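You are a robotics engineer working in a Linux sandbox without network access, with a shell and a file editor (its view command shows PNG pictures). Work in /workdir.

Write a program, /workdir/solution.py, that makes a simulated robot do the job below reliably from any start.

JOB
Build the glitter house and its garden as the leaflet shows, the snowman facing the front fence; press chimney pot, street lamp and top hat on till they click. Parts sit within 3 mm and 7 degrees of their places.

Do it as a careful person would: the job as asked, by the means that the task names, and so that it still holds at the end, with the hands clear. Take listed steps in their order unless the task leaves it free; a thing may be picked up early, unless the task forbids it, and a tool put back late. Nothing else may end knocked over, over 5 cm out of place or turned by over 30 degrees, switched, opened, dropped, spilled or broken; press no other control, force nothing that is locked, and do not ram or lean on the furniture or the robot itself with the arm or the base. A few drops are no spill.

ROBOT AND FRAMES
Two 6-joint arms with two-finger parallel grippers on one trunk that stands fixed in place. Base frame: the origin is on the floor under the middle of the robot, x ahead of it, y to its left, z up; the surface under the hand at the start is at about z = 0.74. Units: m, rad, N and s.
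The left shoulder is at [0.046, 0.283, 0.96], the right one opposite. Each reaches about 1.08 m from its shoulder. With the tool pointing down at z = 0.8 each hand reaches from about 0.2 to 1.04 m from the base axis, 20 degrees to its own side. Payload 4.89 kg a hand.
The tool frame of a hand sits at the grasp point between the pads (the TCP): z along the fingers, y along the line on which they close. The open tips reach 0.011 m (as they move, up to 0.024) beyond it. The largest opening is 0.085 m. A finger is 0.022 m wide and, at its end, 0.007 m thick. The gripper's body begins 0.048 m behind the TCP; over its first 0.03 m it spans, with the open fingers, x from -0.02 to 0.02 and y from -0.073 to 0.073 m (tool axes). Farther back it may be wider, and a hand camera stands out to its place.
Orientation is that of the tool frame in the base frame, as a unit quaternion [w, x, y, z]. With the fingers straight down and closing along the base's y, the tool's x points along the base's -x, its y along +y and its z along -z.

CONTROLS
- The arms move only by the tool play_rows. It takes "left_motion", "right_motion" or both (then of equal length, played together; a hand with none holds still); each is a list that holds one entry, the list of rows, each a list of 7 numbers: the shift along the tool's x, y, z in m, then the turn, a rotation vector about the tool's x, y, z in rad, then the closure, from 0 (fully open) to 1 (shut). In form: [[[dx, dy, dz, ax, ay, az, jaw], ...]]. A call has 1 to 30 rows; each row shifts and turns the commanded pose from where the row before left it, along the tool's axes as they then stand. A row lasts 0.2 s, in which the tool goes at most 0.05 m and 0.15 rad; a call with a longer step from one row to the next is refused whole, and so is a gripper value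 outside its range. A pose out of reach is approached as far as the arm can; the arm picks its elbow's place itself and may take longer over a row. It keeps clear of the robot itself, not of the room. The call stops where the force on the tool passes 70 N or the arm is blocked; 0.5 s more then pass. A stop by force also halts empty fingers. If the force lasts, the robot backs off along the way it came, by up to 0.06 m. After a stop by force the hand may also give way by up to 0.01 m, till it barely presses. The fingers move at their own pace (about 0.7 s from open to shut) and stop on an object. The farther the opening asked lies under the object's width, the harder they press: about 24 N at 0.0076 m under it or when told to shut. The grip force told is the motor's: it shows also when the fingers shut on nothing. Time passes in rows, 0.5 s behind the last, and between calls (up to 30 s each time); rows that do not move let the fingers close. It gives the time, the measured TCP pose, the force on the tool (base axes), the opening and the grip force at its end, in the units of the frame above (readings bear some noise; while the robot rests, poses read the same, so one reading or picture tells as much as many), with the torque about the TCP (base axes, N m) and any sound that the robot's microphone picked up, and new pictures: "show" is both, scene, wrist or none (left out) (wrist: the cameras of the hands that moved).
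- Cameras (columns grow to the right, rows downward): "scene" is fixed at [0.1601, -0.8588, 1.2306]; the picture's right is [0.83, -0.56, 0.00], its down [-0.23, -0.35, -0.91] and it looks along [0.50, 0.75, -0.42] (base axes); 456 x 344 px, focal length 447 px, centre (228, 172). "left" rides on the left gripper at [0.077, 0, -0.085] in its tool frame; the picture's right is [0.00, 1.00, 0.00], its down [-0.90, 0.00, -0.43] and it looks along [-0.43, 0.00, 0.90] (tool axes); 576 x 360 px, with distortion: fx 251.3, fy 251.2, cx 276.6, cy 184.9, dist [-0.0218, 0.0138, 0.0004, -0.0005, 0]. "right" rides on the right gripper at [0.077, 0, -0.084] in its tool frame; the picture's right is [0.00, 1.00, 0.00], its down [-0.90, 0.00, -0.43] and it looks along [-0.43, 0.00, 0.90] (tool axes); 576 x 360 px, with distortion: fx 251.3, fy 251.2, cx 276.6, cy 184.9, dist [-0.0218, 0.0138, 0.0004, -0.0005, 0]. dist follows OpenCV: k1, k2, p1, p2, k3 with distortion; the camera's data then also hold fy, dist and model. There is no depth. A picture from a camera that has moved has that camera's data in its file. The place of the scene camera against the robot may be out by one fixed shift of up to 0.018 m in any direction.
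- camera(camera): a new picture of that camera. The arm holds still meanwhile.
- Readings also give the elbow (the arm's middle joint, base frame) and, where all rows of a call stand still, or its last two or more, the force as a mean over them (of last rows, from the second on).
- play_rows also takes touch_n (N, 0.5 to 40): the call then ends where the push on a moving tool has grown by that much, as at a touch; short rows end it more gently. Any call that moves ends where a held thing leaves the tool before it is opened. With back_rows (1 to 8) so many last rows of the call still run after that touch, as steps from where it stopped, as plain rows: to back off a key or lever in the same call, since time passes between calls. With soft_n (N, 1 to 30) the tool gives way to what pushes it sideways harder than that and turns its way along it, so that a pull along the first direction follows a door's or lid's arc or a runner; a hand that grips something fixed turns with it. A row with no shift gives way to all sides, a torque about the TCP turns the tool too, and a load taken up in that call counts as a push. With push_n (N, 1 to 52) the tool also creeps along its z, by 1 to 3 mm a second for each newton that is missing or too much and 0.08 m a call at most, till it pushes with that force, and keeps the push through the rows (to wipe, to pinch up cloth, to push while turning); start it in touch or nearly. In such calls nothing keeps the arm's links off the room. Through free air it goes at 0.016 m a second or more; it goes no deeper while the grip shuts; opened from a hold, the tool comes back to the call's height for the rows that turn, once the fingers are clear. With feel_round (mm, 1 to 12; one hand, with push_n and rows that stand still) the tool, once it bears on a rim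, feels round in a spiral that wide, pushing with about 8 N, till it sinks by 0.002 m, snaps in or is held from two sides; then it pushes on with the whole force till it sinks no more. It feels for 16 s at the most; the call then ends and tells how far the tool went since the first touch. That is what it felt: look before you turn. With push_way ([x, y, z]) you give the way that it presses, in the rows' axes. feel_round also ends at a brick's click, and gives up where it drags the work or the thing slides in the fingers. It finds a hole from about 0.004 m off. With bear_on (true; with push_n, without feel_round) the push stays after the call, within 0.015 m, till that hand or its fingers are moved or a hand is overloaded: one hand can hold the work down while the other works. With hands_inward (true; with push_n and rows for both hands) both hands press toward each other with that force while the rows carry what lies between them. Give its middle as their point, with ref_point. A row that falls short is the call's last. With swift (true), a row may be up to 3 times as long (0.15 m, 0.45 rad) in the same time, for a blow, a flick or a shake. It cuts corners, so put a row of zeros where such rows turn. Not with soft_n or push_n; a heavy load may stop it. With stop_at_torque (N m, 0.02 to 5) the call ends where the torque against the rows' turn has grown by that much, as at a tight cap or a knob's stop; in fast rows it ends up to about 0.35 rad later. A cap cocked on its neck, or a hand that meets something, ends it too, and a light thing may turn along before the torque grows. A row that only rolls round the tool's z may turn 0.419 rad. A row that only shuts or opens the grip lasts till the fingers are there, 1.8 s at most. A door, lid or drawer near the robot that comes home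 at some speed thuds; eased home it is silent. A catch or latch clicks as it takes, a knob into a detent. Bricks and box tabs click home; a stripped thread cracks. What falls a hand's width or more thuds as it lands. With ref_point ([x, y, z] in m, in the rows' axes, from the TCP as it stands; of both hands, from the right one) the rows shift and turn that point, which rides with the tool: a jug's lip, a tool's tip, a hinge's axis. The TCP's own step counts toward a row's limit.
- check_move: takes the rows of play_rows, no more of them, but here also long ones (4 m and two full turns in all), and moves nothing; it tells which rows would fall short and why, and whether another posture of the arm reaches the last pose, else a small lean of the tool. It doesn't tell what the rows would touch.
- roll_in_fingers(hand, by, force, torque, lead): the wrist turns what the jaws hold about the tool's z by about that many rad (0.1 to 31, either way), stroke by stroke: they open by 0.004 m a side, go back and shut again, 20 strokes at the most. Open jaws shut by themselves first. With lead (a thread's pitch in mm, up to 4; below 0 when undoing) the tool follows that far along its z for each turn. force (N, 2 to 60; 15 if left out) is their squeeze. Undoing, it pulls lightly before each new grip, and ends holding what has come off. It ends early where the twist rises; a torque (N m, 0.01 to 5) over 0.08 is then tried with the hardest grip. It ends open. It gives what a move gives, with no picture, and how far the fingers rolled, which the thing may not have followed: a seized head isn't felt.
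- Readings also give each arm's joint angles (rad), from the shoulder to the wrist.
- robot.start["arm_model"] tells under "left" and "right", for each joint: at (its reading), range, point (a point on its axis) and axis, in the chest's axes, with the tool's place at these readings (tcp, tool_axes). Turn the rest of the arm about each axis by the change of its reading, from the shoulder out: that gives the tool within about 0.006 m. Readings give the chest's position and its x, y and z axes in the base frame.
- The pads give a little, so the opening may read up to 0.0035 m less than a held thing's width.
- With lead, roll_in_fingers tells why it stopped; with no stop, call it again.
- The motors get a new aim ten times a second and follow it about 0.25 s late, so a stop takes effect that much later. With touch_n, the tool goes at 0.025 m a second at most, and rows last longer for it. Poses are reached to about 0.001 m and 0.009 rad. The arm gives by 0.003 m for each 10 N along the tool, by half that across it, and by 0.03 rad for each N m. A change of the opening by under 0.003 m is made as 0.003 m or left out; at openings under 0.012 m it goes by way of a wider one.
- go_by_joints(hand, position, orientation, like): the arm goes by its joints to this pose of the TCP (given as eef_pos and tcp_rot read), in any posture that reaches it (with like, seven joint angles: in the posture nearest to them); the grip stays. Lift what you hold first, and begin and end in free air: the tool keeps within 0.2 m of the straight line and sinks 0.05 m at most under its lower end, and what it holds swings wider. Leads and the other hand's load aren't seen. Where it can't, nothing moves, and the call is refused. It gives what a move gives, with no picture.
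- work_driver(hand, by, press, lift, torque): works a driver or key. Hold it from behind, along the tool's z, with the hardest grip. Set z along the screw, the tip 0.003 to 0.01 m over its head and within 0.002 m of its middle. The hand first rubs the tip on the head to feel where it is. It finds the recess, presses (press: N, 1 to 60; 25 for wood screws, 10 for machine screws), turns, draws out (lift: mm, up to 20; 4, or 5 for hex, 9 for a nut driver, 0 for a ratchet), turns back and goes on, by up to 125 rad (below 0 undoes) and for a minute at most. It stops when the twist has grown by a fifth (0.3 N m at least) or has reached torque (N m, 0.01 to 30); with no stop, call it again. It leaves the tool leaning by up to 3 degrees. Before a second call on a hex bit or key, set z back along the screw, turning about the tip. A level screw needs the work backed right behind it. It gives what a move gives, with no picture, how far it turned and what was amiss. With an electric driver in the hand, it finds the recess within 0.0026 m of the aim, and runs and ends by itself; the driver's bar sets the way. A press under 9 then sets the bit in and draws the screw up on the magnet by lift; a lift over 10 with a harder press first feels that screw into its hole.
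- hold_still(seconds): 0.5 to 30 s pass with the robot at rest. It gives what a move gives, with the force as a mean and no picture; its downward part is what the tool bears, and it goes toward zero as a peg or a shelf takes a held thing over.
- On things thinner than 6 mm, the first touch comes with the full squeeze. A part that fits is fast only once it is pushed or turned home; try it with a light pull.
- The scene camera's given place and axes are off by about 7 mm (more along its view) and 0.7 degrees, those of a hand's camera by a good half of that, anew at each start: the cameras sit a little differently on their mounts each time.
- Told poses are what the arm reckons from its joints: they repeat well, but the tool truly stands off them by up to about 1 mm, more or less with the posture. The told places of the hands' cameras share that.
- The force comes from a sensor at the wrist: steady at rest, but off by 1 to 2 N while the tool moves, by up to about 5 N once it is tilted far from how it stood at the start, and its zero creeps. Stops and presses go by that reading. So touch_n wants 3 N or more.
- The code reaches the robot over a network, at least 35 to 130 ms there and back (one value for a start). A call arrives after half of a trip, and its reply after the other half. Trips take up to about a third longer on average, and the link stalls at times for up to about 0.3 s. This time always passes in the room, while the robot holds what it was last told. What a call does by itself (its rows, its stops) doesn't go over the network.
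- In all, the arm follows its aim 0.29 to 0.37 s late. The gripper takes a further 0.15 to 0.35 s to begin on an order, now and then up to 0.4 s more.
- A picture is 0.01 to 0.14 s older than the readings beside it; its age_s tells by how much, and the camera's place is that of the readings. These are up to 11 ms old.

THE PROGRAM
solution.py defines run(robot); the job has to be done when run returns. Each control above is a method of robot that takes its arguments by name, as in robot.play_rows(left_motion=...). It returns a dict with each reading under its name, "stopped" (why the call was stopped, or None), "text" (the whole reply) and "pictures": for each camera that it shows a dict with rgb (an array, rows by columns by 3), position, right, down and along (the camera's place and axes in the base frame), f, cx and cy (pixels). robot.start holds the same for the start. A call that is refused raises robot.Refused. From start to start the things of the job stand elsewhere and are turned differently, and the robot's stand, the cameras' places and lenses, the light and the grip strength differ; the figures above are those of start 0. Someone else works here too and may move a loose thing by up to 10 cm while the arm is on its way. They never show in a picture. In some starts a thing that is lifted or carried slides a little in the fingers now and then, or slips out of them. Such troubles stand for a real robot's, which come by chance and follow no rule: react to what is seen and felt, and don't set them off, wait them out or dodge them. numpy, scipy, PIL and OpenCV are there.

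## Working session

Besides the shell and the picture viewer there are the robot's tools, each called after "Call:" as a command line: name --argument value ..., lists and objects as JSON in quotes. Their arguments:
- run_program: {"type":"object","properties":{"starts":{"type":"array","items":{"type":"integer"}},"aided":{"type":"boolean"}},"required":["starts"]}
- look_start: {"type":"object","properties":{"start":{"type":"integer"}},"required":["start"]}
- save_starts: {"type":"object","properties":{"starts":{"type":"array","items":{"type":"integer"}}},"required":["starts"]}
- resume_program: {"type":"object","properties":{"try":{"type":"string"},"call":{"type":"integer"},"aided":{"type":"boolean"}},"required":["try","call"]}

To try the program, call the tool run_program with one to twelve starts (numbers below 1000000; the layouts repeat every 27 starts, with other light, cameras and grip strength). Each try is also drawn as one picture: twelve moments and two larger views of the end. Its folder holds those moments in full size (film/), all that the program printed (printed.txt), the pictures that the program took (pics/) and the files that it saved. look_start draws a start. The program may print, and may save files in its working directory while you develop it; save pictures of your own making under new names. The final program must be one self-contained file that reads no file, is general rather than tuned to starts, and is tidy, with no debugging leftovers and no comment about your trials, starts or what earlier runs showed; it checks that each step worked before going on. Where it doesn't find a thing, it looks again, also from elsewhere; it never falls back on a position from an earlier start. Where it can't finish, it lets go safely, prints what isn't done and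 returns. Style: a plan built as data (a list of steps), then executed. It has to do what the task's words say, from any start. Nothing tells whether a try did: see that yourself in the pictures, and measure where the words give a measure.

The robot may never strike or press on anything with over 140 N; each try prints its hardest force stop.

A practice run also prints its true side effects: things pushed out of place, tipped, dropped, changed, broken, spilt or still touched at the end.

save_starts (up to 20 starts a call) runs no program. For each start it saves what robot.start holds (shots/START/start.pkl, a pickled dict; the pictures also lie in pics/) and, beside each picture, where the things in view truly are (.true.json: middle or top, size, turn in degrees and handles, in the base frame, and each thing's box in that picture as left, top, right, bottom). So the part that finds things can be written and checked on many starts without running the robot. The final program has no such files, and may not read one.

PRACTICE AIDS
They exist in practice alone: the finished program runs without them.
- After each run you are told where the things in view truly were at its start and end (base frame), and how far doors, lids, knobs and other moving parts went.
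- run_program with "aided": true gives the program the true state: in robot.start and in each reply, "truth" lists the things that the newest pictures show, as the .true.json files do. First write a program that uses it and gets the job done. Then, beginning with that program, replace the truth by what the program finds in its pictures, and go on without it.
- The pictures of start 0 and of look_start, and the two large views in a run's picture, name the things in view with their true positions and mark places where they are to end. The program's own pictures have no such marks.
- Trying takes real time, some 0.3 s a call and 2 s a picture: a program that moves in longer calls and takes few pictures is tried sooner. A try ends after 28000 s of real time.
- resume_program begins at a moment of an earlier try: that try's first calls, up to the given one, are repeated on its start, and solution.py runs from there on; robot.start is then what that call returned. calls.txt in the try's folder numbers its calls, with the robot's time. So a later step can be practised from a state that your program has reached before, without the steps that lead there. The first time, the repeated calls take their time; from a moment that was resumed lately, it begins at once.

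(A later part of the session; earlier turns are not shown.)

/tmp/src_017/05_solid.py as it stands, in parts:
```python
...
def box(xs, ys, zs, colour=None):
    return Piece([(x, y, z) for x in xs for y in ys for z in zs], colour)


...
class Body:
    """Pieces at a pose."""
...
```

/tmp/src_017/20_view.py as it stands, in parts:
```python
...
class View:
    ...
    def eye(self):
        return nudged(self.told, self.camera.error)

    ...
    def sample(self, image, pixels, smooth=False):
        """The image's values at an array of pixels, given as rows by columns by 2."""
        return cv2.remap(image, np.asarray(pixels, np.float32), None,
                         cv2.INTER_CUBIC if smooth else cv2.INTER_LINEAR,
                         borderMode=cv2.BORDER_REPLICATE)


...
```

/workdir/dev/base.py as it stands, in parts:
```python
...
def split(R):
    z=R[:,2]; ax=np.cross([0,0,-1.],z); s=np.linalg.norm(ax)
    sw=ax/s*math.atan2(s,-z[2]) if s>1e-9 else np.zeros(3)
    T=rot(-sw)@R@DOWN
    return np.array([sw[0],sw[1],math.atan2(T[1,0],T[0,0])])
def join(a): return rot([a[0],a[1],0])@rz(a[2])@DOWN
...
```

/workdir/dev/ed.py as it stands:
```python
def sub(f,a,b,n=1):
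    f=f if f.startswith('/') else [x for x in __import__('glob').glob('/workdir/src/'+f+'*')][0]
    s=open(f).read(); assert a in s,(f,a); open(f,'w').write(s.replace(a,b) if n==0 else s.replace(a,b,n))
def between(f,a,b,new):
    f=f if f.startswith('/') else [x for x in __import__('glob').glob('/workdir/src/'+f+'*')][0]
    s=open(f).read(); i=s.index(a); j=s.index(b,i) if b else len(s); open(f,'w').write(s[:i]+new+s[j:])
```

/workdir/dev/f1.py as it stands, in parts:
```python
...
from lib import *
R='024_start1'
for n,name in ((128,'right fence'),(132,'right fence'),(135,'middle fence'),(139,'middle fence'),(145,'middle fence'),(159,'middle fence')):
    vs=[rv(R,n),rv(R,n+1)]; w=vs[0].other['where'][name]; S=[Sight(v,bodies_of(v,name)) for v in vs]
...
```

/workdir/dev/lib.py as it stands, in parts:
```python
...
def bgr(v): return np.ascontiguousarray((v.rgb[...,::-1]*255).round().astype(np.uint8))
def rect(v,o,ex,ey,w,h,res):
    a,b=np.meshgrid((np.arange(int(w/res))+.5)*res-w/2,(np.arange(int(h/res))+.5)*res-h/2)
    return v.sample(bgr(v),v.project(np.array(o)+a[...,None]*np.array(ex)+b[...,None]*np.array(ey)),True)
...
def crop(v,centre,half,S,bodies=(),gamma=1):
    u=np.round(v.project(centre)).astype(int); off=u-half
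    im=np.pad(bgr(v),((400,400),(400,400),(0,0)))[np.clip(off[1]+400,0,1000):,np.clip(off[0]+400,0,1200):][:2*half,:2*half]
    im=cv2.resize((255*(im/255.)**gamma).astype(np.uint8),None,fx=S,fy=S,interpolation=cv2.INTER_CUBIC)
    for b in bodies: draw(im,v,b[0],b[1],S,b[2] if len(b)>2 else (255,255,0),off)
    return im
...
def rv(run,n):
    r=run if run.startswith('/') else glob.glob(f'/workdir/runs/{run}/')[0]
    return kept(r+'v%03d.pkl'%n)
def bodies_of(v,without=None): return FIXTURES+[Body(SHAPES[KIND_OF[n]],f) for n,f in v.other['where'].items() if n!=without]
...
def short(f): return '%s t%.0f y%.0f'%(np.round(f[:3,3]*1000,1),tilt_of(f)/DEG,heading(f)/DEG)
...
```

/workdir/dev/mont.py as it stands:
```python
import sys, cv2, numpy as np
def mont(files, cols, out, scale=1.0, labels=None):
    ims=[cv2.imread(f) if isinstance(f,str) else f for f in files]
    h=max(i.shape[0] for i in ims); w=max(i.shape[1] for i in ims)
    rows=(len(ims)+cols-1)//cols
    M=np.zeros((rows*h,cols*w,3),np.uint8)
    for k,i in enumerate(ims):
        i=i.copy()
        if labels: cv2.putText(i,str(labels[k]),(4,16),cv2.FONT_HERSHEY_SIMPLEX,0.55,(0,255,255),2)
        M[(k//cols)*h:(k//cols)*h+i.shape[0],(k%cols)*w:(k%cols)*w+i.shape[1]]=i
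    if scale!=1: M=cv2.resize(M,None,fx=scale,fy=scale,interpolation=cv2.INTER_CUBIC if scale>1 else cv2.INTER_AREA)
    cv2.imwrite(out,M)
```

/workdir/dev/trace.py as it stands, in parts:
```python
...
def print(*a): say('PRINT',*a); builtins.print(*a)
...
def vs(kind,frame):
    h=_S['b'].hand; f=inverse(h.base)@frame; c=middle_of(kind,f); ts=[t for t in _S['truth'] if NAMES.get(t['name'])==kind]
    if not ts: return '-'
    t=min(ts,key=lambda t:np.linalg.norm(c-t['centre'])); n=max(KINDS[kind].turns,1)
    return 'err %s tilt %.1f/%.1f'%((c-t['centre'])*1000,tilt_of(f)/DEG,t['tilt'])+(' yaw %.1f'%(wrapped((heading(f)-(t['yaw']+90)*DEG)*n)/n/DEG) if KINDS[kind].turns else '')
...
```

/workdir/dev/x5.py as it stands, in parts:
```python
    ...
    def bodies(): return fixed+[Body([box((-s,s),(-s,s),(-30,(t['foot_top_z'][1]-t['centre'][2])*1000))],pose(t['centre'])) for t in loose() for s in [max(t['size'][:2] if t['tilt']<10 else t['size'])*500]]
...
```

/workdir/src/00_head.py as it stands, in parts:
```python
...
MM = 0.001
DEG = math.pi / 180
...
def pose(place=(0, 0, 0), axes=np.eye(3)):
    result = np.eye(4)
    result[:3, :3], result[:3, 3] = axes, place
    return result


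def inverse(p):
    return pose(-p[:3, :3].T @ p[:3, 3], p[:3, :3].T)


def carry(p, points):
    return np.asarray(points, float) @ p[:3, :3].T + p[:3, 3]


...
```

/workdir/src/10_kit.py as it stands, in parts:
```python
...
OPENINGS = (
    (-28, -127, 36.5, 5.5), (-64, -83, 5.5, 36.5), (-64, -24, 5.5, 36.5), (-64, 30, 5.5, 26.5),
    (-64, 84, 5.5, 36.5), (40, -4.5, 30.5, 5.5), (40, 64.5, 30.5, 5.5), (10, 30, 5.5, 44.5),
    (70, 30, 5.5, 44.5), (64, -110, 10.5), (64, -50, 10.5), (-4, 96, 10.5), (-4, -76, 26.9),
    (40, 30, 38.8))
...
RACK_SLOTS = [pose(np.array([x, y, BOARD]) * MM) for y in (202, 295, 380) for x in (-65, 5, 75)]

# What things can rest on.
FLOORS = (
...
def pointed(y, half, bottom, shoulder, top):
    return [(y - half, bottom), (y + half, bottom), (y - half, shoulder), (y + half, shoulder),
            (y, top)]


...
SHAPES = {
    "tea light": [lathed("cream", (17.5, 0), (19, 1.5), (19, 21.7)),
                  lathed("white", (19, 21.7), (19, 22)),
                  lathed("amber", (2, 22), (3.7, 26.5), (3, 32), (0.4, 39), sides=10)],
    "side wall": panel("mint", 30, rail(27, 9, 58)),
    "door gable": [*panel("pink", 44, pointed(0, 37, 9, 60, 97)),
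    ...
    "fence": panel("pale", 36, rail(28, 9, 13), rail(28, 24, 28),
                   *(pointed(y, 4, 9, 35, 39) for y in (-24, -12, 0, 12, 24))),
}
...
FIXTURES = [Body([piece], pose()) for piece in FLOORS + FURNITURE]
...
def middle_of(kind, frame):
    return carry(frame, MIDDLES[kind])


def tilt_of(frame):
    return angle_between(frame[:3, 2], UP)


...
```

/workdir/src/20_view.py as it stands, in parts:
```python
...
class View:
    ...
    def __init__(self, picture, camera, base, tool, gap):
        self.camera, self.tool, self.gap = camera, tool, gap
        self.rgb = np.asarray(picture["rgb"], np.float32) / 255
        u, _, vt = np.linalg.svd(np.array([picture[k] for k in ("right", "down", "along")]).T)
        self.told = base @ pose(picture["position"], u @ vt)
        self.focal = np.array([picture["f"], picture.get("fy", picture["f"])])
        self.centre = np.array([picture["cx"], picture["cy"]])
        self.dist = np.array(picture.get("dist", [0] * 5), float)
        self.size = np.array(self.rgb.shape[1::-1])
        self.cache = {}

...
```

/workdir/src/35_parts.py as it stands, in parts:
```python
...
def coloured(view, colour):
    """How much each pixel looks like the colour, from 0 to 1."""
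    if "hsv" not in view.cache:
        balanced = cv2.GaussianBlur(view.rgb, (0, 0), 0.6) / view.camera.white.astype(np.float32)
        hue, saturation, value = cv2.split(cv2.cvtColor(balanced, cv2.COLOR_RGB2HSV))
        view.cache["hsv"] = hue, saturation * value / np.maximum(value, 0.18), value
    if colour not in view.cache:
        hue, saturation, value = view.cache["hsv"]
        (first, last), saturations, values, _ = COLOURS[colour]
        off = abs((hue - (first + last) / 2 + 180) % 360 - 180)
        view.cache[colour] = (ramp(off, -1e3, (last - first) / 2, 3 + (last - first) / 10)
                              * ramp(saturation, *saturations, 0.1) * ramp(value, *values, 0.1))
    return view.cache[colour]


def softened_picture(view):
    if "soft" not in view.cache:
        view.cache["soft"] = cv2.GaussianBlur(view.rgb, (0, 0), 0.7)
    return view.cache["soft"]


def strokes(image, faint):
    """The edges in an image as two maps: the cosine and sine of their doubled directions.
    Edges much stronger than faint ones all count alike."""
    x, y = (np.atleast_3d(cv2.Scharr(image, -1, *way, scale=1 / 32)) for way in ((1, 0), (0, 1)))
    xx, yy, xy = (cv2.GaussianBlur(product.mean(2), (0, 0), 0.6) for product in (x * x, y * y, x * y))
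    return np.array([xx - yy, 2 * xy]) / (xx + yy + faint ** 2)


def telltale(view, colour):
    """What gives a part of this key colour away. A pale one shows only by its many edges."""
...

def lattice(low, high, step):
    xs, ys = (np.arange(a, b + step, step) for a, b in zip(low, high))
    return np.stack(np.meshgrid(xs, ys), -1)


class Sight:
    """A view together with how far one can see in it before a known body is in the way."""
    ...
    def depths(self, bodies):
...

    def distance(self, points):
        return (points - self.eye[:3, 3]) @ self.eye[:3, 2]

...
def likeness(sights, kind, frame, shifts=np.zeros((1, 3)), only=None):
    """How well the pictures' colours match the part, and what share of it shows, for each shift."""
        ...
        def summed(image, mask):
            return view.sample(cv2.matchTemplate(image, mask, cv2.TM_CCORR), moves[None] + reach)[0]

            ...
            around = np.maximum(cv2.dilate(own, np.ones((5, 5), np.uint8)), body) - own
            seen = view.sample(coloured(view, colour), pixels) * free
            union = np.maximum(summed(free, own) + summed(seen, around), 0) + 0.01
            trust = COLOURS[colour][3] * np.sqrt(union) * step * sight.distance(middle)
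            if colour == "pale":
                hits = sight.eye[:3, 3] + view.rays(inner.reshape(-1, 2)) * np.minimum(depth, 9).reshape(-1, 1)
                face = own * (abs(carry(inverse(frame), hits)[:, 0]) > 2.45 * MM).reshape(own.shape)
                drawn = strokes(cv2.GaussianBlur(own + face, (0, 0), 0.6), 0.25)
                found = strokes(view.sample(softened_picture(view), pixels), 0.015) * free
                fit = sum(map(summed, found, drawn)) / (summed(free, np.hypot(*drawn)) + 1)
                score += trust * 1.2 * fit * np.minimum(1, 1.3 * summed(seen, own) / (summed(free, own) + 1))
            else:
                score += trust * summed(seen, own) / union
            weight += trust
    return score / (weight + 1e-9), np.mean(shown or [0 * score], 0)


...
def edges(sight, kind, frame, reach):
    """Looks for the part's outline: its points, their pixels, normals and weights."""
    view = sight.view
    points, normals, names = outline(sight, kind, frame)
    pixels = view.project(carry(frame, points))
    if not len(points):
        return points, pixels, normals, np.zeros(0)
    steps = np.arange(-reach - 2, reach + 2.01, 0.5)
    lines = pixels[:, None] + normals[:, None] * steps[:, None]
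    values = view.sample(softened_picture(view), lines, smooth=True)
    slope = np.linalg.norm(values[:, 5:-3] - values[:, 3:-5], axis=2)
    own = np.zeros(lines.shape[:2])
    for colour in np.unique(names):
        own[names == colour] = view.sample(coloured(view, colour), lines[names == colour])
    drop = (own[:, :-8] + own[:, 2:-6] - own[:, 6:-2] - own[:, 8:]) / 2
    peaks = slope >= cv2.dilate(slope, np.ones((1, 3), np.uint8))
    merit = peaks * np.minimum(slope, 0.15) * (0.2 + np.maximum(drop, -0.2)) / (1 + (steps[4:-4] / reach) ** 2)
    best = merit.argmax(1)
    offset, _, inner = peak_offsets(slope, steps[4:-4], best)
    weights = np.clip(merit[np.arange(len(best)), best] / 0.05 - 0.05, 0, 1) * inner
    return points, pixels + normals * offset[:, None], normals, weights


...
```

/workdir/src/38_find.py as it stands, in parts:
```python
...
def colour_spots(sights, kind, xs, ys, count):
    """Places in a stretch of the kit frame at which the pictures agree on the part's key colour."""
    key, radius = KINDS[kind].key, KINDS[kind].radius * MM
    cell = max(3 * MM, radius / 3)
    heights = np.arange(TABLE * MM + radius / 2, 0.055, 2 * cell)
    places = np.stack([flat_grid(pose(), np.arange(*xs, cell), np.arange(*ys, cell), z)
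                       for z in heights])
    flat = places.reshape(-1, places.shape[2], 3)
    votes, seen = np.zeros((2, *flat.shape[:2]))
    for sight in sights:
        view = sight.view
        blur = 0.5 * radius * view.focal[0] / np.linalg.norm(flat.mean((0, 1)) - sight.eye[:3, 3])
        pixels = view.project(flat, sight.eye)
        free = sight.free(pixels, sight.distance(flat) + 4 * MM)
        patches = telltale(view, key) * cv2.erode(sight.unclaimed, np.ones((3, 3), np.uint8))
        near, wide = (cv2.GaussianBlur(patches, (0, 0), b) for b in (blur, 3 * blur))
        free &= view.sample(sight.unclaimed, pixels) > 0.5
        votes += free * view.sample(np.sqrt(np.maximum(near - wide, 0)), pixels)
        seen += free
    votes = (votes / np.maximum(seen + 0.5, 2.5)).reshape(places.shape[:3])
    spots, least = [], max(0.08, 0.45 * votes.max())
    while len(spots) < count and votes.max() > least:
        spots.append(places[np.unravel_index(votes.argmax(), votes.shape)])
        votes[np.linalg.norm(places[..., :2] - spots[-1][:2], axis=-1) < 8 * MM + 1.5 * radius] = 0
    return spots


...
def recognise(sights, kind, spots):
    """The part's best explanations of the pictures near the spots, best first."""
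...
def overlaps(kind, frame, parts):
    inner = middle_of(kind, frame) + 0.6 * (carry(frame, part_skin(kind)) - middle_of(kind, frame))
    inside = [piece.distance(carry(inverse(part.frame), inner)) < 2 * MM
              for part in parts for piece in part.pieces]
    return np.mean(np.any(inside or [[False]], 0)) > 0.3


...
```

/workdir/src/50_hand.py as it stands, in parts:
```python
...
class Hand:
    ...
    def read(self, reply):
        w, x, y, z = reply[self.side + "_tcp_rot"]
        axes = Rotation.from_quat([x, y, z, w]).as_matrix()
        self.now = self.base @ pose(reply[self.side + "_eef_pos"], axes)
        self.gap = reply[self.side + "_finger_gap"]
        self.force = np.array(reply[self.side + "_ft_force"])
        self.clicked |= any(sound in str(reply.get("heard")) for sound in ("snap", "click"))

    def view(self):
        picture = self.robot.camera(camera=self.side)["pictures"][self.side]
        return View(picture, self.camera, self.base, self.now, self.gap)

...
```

```bash
cd /workdir/dev; cat > /tmp/a.py <<'E'
from lib import *
ims=[]
for R,n,name,kind in (('024_start1',128,'right fence','fence'),('024_start1',129,'right fence','fence'),('024_start1',135,'middle fence','fence'),('024_start1',140,'middle fence','fence'),('024_start1',121,'gate','gate'),('024_start1',125,'gate','gate')):
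    v=rv(R,n); w=v.other['where'][name]; side=np.sign(carry(inverse(w),v.eye[:3,3])[0]); res=0.11*MM
    im=rect(v,carry(w,[side*2.5*MM,0,0.025]),w[:3,1],-w[:3,2],0.068,0.054,res)
    for p in SHAPES[kind]:
        c=p.corners[p.corners[:,0]>0][:,1:]; q=np.c_[(c[:,0]+0.034)/res,(0.052-c[:,1])/res]
        cv2.polylines(im,[cv2.convexHull(q.astype(np.float32)).round().astype(np.int32)],True,(0,200,0),1)
    cv2.putText(im,'%d %s'%(n,(carry(inverse(w),v.eye[:3,3])*1000).round()),(5,20),0,0.6,(255,0,0),2); ims.append(im)
cv2.imwrite('/workdir/v/a.png',np.vstack([np.hstack(ims[i:i+2]) for i in (0,2,4)]))
E
./py /tmp/a.py
```

```text
(no output)
```

View /workdir/v/a.png

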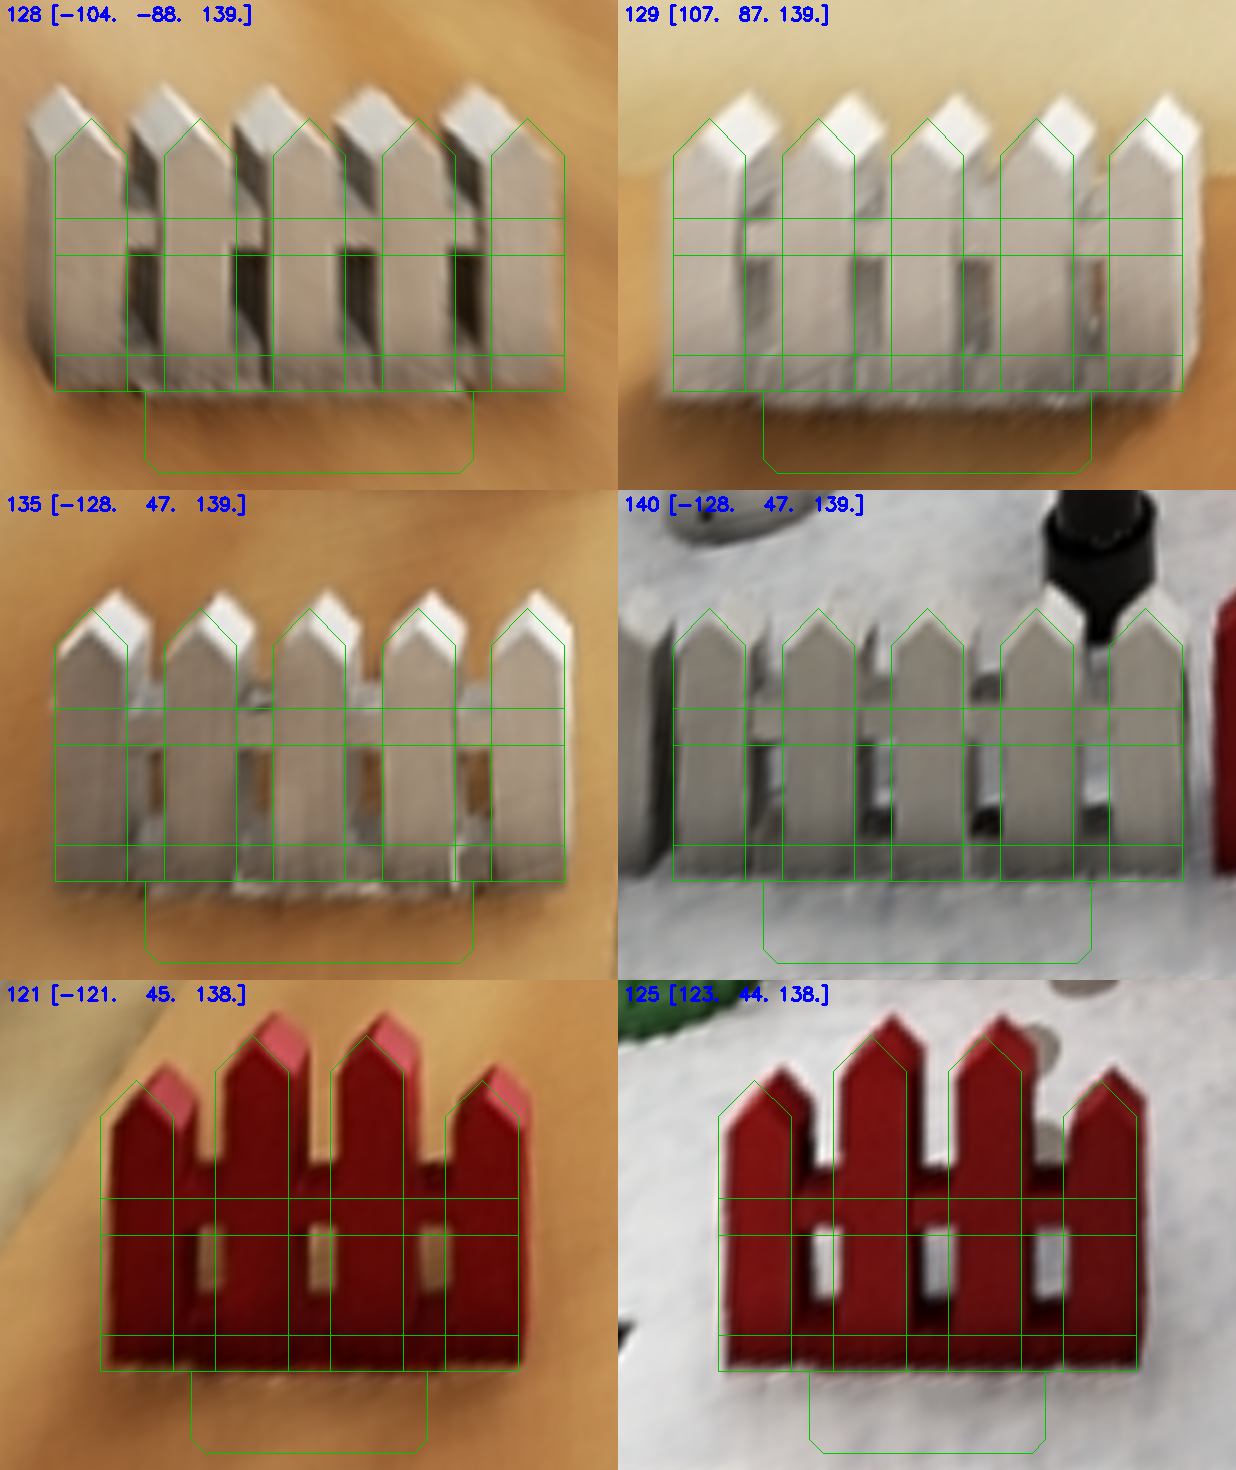

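```bash
cd /workdir/dev; cat > /tmp/e.py <<'E'
from ed import *
sub('10_kit','pointed(y, 4, 9, 35, 39)','pointed(y, 4, 9, 34.3, 38.5)')
sub('35_parts','trust * 1.2 * fit','trust * 1.6 * fit')
E
./py /tmp/e.py; cat > f2.py <<'E'
# search for dropped fences in the recorded surveys
from lib import *
from multiprocessing import Pool
import re
cv2.setNumThreads(1)
def err(f,v):
    ts=[(carry(v.other['base'],t['centre']),t) for t in v.other['truth'] if t['name']=='picket fence']
    c=middle_of('fence',f); p,t=min(ts,key=lambda a:np.linalg.norm(a[0]-c))
    return 'e%s t%d/%d'%(((c-p)*1000).round().astype(int),tilt_of(f)/DEG,t['tilt'])
def one(R):
    log=open(f'/workdir/runs/{R}/log.txt').read(); out=[R]
    for y,ns in re.findall(r'survey (\S+) (\[.*\])',log):
        y=float(y); vs=[rv(R,n) for n in eval(ns)]; bodies=bodies_of(vs[0]); o=[]; t0=time.time()
        for k in range(3):
            S=[Sight(v,bodies) for v in vs]
            spots=colour_spots(S,'fence',(-0.155,0.16),(y-0.28,y+0.26),4)
            F=[f for f in recognise(S,'fence',spots) if not overlaps('fence',f.frame,bodies[len(FIXTURES):])]
            if not F: break
            o.append('%.2f %s'%(F[0].score,err(F[0].frame,vs[0]))); bodies=bodies+[Body(SHAPES['fence'],F[0].frame)]
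            if k==0: o.append('spots '+' '.join(str((s[:2]*1000).round().astype(int)) for s in spots))
        out.append(' y%.2f %.0fs '%(y,time.time()-t0)+' | '.join(o))
    for c,ns in re.findall(r'closeup \[(.*?)\] .*? (\[.*\])',log):
        c=np.array(c.split(),float)*MM; vs=[rv(R,n) for n in eval(ns)]; S=[Sight(v,bodies_of(v)) for v in vs]
        spots=colour_spots(S,'fence',(c[0]-0.04,c[0]+0.06),(c[1]-0.06,c[1]+0.04),1); F=recognise(S,'fence',spots)
        out.append('   close %s '%(c*1000).round()+' | '.join('%.2f %s'%(f.score,err(f.frame,vs[0])) for f in F[:3]))
    return '\n'.join(out)
if __name__=='__main__':
    with Pool(2) as p:
        for o in p.imap(one,['025_start%d'%s for s in (5,6,7,13,14)]): print(o,flush=True)
E
time ./py f2.py
```

```text
025_start5
 y0.00 53s 0.58 e[-1 -2  2] t0/0 | spots [ -29 -130] [-53 128] [ 7 26] [-65 -82] | 0.30 e[ -38 -189  -13] t42/0 | 0.26 e[-64 -85   8] t24/0
 y0.28 45s 0.71 e[ 1 -1  1] t0/0 | spots [-11 330] [-65 372] [-53 132] [-65  90] | 0.55 e[ 0 -2  2] t0/0 | 0.47 e[ 0 -2  1] t0/0
   close [-65. 137.   5.] 0.64 e[-1 -2  2] t0/0 | 0.02 e[  8 -21 -16] t87/0
   close [-65. 382.   6.] 0.66 e[ 0 -2  1] t0/0
   close [-10. 318.  15.] 0.87 e[ 1 -1  1] t0/0 | 0.55 e[ 2 -1  1] t8/0
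   close [ 9. 58. 19.] 0.50 e[ 0 -1  1] t0/0 | 0.21 e[-11   5  -8] t0/0
025_start6
 y0.00 36s 0.60 e[0 0 0] t0/0 | spots [ -29 -124] [-71 -82] [-65 224] [-71 -22] | 0.40 e[ -29 -154   17] t48/93 | 0.28 e[-13 -69   0] t6/0
 y0.28 38s 0.54 e[-1  1  0] t0/0 | spots [-65 234] [-125  360] [-65  84] [133 450] | 0.39 e[183 -14  -9] t0/0 | 0.48 e[76 15 17] t42/93
   close [-65.  46.  19.] 0.38 e[-4 30 -8] t7/0 | 0.32 e[ -5  -7 -10] t30/0 | 0.28 e[-4 -7 -9] t0/0
   close [-66. 236.  15.] 0.86 e[-1  0  0] t0/0
   close [-30.  65.   2.] 0.46 e[-11 -13  -9] t0/0 | 0.39 e[-12 -14  -9] t21/0 | 0.38 e[-13 -13  -9] t0/0
   close [ 0. 39.  6.] 0.42 e[-2 -1  3] t90/90 | 0.31 e[6 7 6] t2/0 | 0.23 e[ 4 -7  8] t93/90
025_start7
 y0.00 31s 0.33 e[  62 -105   17] t26/90 | spots [ -29 -124] [ 7 32] [-71 -82] [-83 -46] | 0.39 e[  35 -250   20] t48/90 | 0.32 e[ -15 -218   16] t6/90
 y0.28 33s 0.65 e[-1 -1  0] t0/0 | spots [ 49 252] [-125  360] [ 7 36] [-71 162] | 0.33 e[-184   96    0] t0/0 | 0.37 e[ 74 179 -26] t42/0
   close [-59. 150.  -4.] 0.24 e[-5 -3 -8] t92/73 | 0.19 e[-23  -5  -5] t3/90 | 0.17 e[-3 -1 -6] t59/73
   close [-63. 136.   3.] 0.40 e[-1  1 -3] t90/90 | 0.20 e[ -2  -7 -11] t9/0 | 0.19 e[  1  -6 -11] t30/0
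   close [-50. 148.  25.] 0.26 e[  8   6 -10] t0/0 | 0.14 e[  7  12 -15] t0/0 | 0.12 e[14 -3 11] t30/90
   close [ 49. 253.  15.] 0.68 e[-1 -1  0] t0/0
025_start13
 y0.00 28s 1.14 e[-1 -1  2] t89/86 | spots [ 7 32] [ -29 -130] [ 13 128] [-71 170] | 0.43 e[  13 -258    9] t39/58 | 0.31 e[ -43 -203   29] t5/58
 y0.28 48s 0.51 e[-1 -2  0] t0/0 | spots [  7 372] [  7 132] [ 7 36] [115 240] | 0.45 e[104  91  -5] t0/38 | 0.92 e[-1 -1  3] t89/86
   close [-38. 128.  -1.] 0.28 e[  3  17 -15] t29/38 | 0.27 e[  2  19 -15] t29/38 | 0.21 e[ 1 20 -4] t2/38
   close [-81. 153.  -2.] 0.68 e[-1 -2  0] t57/58 | 0.36 e[ 2 -9 -8] t89/86 | 0.22 e[  2 -21  17] t30/86
   close [  5. 381.   6.] 0.69 e[-1 -1  0] t0/0
   close [ 13. 132.  11.] 0.21 e[2 0 7] t29/38 | 0.19 e[-4 -3 -8] t60/38 | 0.17 e[0 2 2] t99/38
025_start14
 y0.00 42s 0.38 e[  30 -165   -1] t34/0 | spots [ -29 -124] [ 7 32] [-71 -82] [-83 -46] | 0.30 e[ 16 -39   7] t27/0 | 0.86 e[124  98 -13] t36/0
 y0.28 36s 0.56 e[ 0 -1 -1] t0/0 | spots [-59 306] [-125  360] [ 43 330] [-65  90] | 0.52 e[-1  0 -1] t0/0 | 0.40 e[-70  44 -11] t4/0
   close [-65.  46.  20.] 0.49 e[-1  0 -1] t0/0 | 0.48 e[-1  0 -1] t0/0 | 0.21 e[ 23 -21 -10] t30/0
   close [-66. 316.  16.] 0.44 e[ 2  0 -1] t0/0
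   close [-16.  72.  20.] 0.21 e[ 3  0 -5] t0/0 | 0.21 e[  5  -9 -10] t0/0 | 0.14 e[-2 -6 -1] t30/0
   close [ 48. 322.  16.] 0.84 e[-1  0 -1] t0/0 | 0.58 e[ 0  0 -2] t12/0
real	4m2.236s
user	5m47.624s
sys	0m1.232s
```

```bash
cd /workdir/dev; cat > /tmp/e.py <<'E'
from ed import *
between('35_parts','def softened_picture','def lattice(low','''def strokes(image, faint):
    """The edges in an image as two maps: the cosine and sine of their doubled directions.
    Edges much stronger than faint ones all count alike."""
    x, y = (np.atleast_3d(cv2.Scharr(image, -1, *way, scale=1 / 32)) for way in ((1, 0), (0, 1)))
    xx, yy, xy = (cv2.GaussianBlur(product.mean(2), (0, 0), 0.6) for product in (x * x, y * y, x * y))
    return np.array([xx - yy, 2 * xy]) / (xx + yy + faint ** 2)


''')
sub('35_parts','view.sample(softened_picture(view), lines','view.sample(view.soft, lines')
sub('20_view','''        u, _, vt =''','''        self.soft = cv2.GaussianBlur(self.rgb, (0, 0), 0.7)
        u, _, vt =''')
sub('35_parts','balanced = cv2.GaussianBlur(view.rgb, (0, 0), 0.6) /','balanced = view.soft /')
sub('35_parts','''    def distance(self, points):
        return (points - self.eye''','''    @functools.cached_property
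    def slotless(self):
        """1 in the picture, apart from where it shows an empty slot."""
        mouths = cv2.resize(np.isfinite(self.depths(MOUTHS)).astype(np.float32), tuple(self.view.size))
        dark = self.view.soft.max(2) < 0.35 * self.view.camera.white.max()
        return 1 - cv2.dilate(np.float32(dark & (mouths > 0)), np.ones((7, 7), np.uint8))

    def telltale(self, colour):
        """What gives a part of this key colour away. A pale one shows only by its many edges."""
        seen = coloured(self.view, colour)
        if colour == "pale":
            seen = np.hypot(*strokes(self.view.rgb, 0.03)) * cv2.dilate(seen, None) * self.slotless
        return seen * cv2.erode(self.unclaimed, None)

    def distance(self, points):
        return (points - self.eye''')
sub('38_find','telltale(view, key) * cv2.erode(sight.unclaimed, np.ones((3, 3), np.uint8))','sight.telltale(key)')
sub('35_parts','''strokes(view.sample(softened_picture(view), pixels), 0.015) * free''','''strokes(view.sample(view.soft, pixels), 0.015) * free * view.sample(sight.slotless, pixels)''')
sub('35_parts','(summed(free, np.hypot(*drawn)) + 1)','(summed(free, np.hypot(*drawn)) + 60)')
sub('10_kit','''# What things can rest on.''','''MOUTHS = [Body([box((-3.5, 3.5), (-23, 23), (8, 9))], slot) for slot in RACK_SLOTS] + [
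    Body([box((x - size[0] / 2, x + size[0] / 2), (y - size[-1] / 2, y + size[-1] / 2), (-1, 0))], pose())
    for x, y, *size in OPENINGS]

# What things can rest on.''')
sub('/workdir/dev/f2.py',"o.append('%.2f %s'%(F[0].score,err(F[0].frame,vs[0])));","o.append('%.2f %s'%(F[0].score,err(F[0].frame,vs[0]))); pickle.dump(F[0].frame,open('/tmp/f_%s_%d_%d.pkl'%(R,y*100,k),'wb'));")
E
./py /tmp/e.py; time ./py f2.py
```

```text
025_start5
 y0.00 37s 0.34 e[ 107 -169  -22] t29/0 | spots [-53 128] [ 115 -118] [-5 62] [133 -34] | 0.25 e[131 -79  -5] t29/0 | 0.51 e[-1 -2  2] t0/0
 y0.28 35s 0.56 e[ 1 -1  1] t0/0 | spots [-11 330] [-53 132] [-65 372] [ 7 60] | 0.47 e[ 0 -2  2] t0/0 | 0.41 e[ 0 -2  1] t0/0
   close [-65. 137.   5.] 0.55 e[-1 -2  2] t0/0 | 0.02 e[  7 -21 -15] t89/0
   close [-65. 382.   6.] 0.52 e[ 0 -2  1] t0/0
   close [-10. 318.  15.] 0.71 e[ 1 -1  1] t0/0 | 0.43 e[ 2 -1  1] t8/0
   close [ 9. 58. 19.] 0.18 e[-12  10  -8] t0/0 | 0.16 e[-11   5  -8] t0/0 | 0.09 e[-17  39 -15] t59/0
025_start6
 y0.00 29s 0.54 e[-1 -1  1] t88/93 | spots [-65 224] [-29  44] [ 7 26] [ -23 -130] | 0.56 e[106  94 -13] t40/93 | 0.51 e[0 0 0] t0/0
 y0.28 34s 0.46 e[-1  1  0] t0/0 | spots [-65 234] [-125  360] [133 450] [115 240] | 0.52 e[-2  0  1] t90/90 | 0.40 e[-3 -1 -1] t96/93
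   close [-65.  46.  19.] 0.25 e[-3 -1 -9] t0/0 | 0.24 e[-5 -8 -9] t0/0 | 0.19 e[ -5 -19 -10] t29/0
   close [-66. 236.  15.] 0.66 e[-1  0  0] t0/0
   close [-30.  65.   2.] 0.39 e[-11 -13  -9] t0/0 | 0.32 e[-13 -14  -9] t0/0
   close [ 0. 39.  6.] 0.42 e[-1 -1  1] t90/90 | 0.00 e[ 0  0 -8] t90/90
025_start7
 y0.00 32s 0.59 e[ 0 -2  0] t90/90 | spots [ 1 32] [-77 122] [ -23 -130] [-77 164] | 0.47 e[  62 -130  -19] t30/0 | 0.49 e[  44 -107  -10] t30/0
 y0.28 34s 0.53 e[-1 -1  0] t0/0 | spots [ 49 252] [-125  360] [-71 162] [133 450] | 0.33 e[ 69 -32  -9] t0/0 | 0.32 e[-184   96   -1] t4/0
   close [-59. 150.  -4.] 0.21 e[-5 -3 -8] t92/73 | 0.16 e[-16  -6  15] t29/90 | 0.16 e[-23  -5  -5] t4/90
   close [-63. 136.   3.] 0.57 e[ 0 -1  0] t89/90 | 0.22 e[0 2 3] t0/90 | 0.20 e[-21 -16   4] t4/90
   close [-50. 148.  25.] 0.24 e[  8   6 -10] t0/0 | 0.13 e[  6  12 -15] t0/0 | 0.10 e[14 -3 11] t30/90
   close [ 49. 253.  15.] 0.60 e[-1 -1  0] t0/0
025_start13
 y0.00 28s 1.05 e[-1 -1  2] t89/86 | spots [ 13 128] [-71 164] [-23 122] [109  92] | 0.69 e[ 0 -2  1] t59/58 | 0.66 e[ 96   7 -13] t35/38
 y0.28 34s 0.90 e[-1 -1  1] t82/86 | spots [  7 372] [  7 132] [115 240] [-71 168] | 0.58 e[-1 -1  0] t59/58 | 0.45 e[-1 -2  0] t0/0
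   close [-38. 128.  -1.] 0.24 e[  3  17 -15] t29/38 | 0.24 e[  2  19 -15] t29/38 | 0.16 e[ 0 20 -4] t3/38
   close [-81. 153.  -2.] 0.62 e[-1 -2  0] t57/58 | 0.33 e[ 3 -9 -8] t89/86 | 0.16 e[-11  16  15] t29/58
   close [  5. 381.   6.] 0.57 e[-1 -1  0] t0/0
   close [ 13. 132.  11.] 0.18 e[-5 -4 -6] t89/38 | 0.18 e[2 1 7] t29/38 | 0.17 e[-3 -3 -8] t59/38
025_start14
 y0.00 27s 0.53 e[125  70 -14] t30/0 | spots [121 -28] [ 91 152] [ 91 116] [-29  80] | 0.33 e[ 137 -107  -24] t29/0 | 0.42 e[ 129 -131  -22] t33/0
 y0.28 36s 0.45 e[ 0 -1 -1] t0/0 | spots [-59 306] [-125  360] [ 43 330] [-23  78] | 0.40 e[-1  0 -1] t0/0 | 0.32 e[-70  44 -11] t4/0
   close [-65.  46.  20.] 0.44 e[-1  0 -1] t0/0 | 0.44 e[-1  0 -1] t0/0 | 0.18 e[ -2 -14 -14] t29/0
   close [-66. 316.  16.] 0.37 e[ 2  0 -1] t0/0
   close [-16.  72.  20.] 0.13 e[ 64 -50   2] t62/0 | 0.12 e[ 62 -51   4] t69/0 | 0.11 e[ 27 -22  -1] t0/0
   close [ 48. 322.  16.] 0.65 e[-1  0 -1] t0/0 | 0.23 e[ -8  -5 -10] t29/0
real	3m37.071s
user	5m33.779s
sys	0m0.946s
```

```bash
cd /workdir/dev; cat > /tmp/a.py <<'E'
from lib import *
rows=[]
for R,ns,k in (('025_start14',(24,25,26),0),('025_start6',(30,31,32),1)):
    f=pickle.load(open('/tmp/f_%s_0_%d.pkl'%(R,k),'rb')); print(short(f)); ims=[]
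    for n in ns:
        v=rv(R,n); S=Sight(v,bodies_of(v)); print(likeness([S],'fence',f))
        ims.append(crop(v,middle_of('fence',f),50,4,[(SHAPES['fence'],f,(0,255,0))]))
    rows.append(np.hstack(ims))
ims=[]
for R,n in (('025_start14',36),('025_start14',37),('025_start5',45)):
    v=rv(R,n); ims.append(cv2.resize(bgr(v)[20:220,180:380],None,fx=2,fy=2,interpolation=cv2.INTER_CUBIC))
rows.append(np.hstack(ims))
cv2.imwrite('/workdir/v/a.png',np.vstack(rows))
E
./py /tmp/a.py
```

```text
[118.9 139.8 -10.7] t30 y179
(array([0.699]), array([1.], dtype=float32))
(array([0.643]), array([0.957], dtype=float32))
(array([0.]), array([0.]))
[118.2 133.7 -22. ] t41 y179
(array([0.801]), array([0.983], dtype=float32))
(array([0.848]), array([0.992], dtype=float32))
(array([0.]), array([0.]))
```

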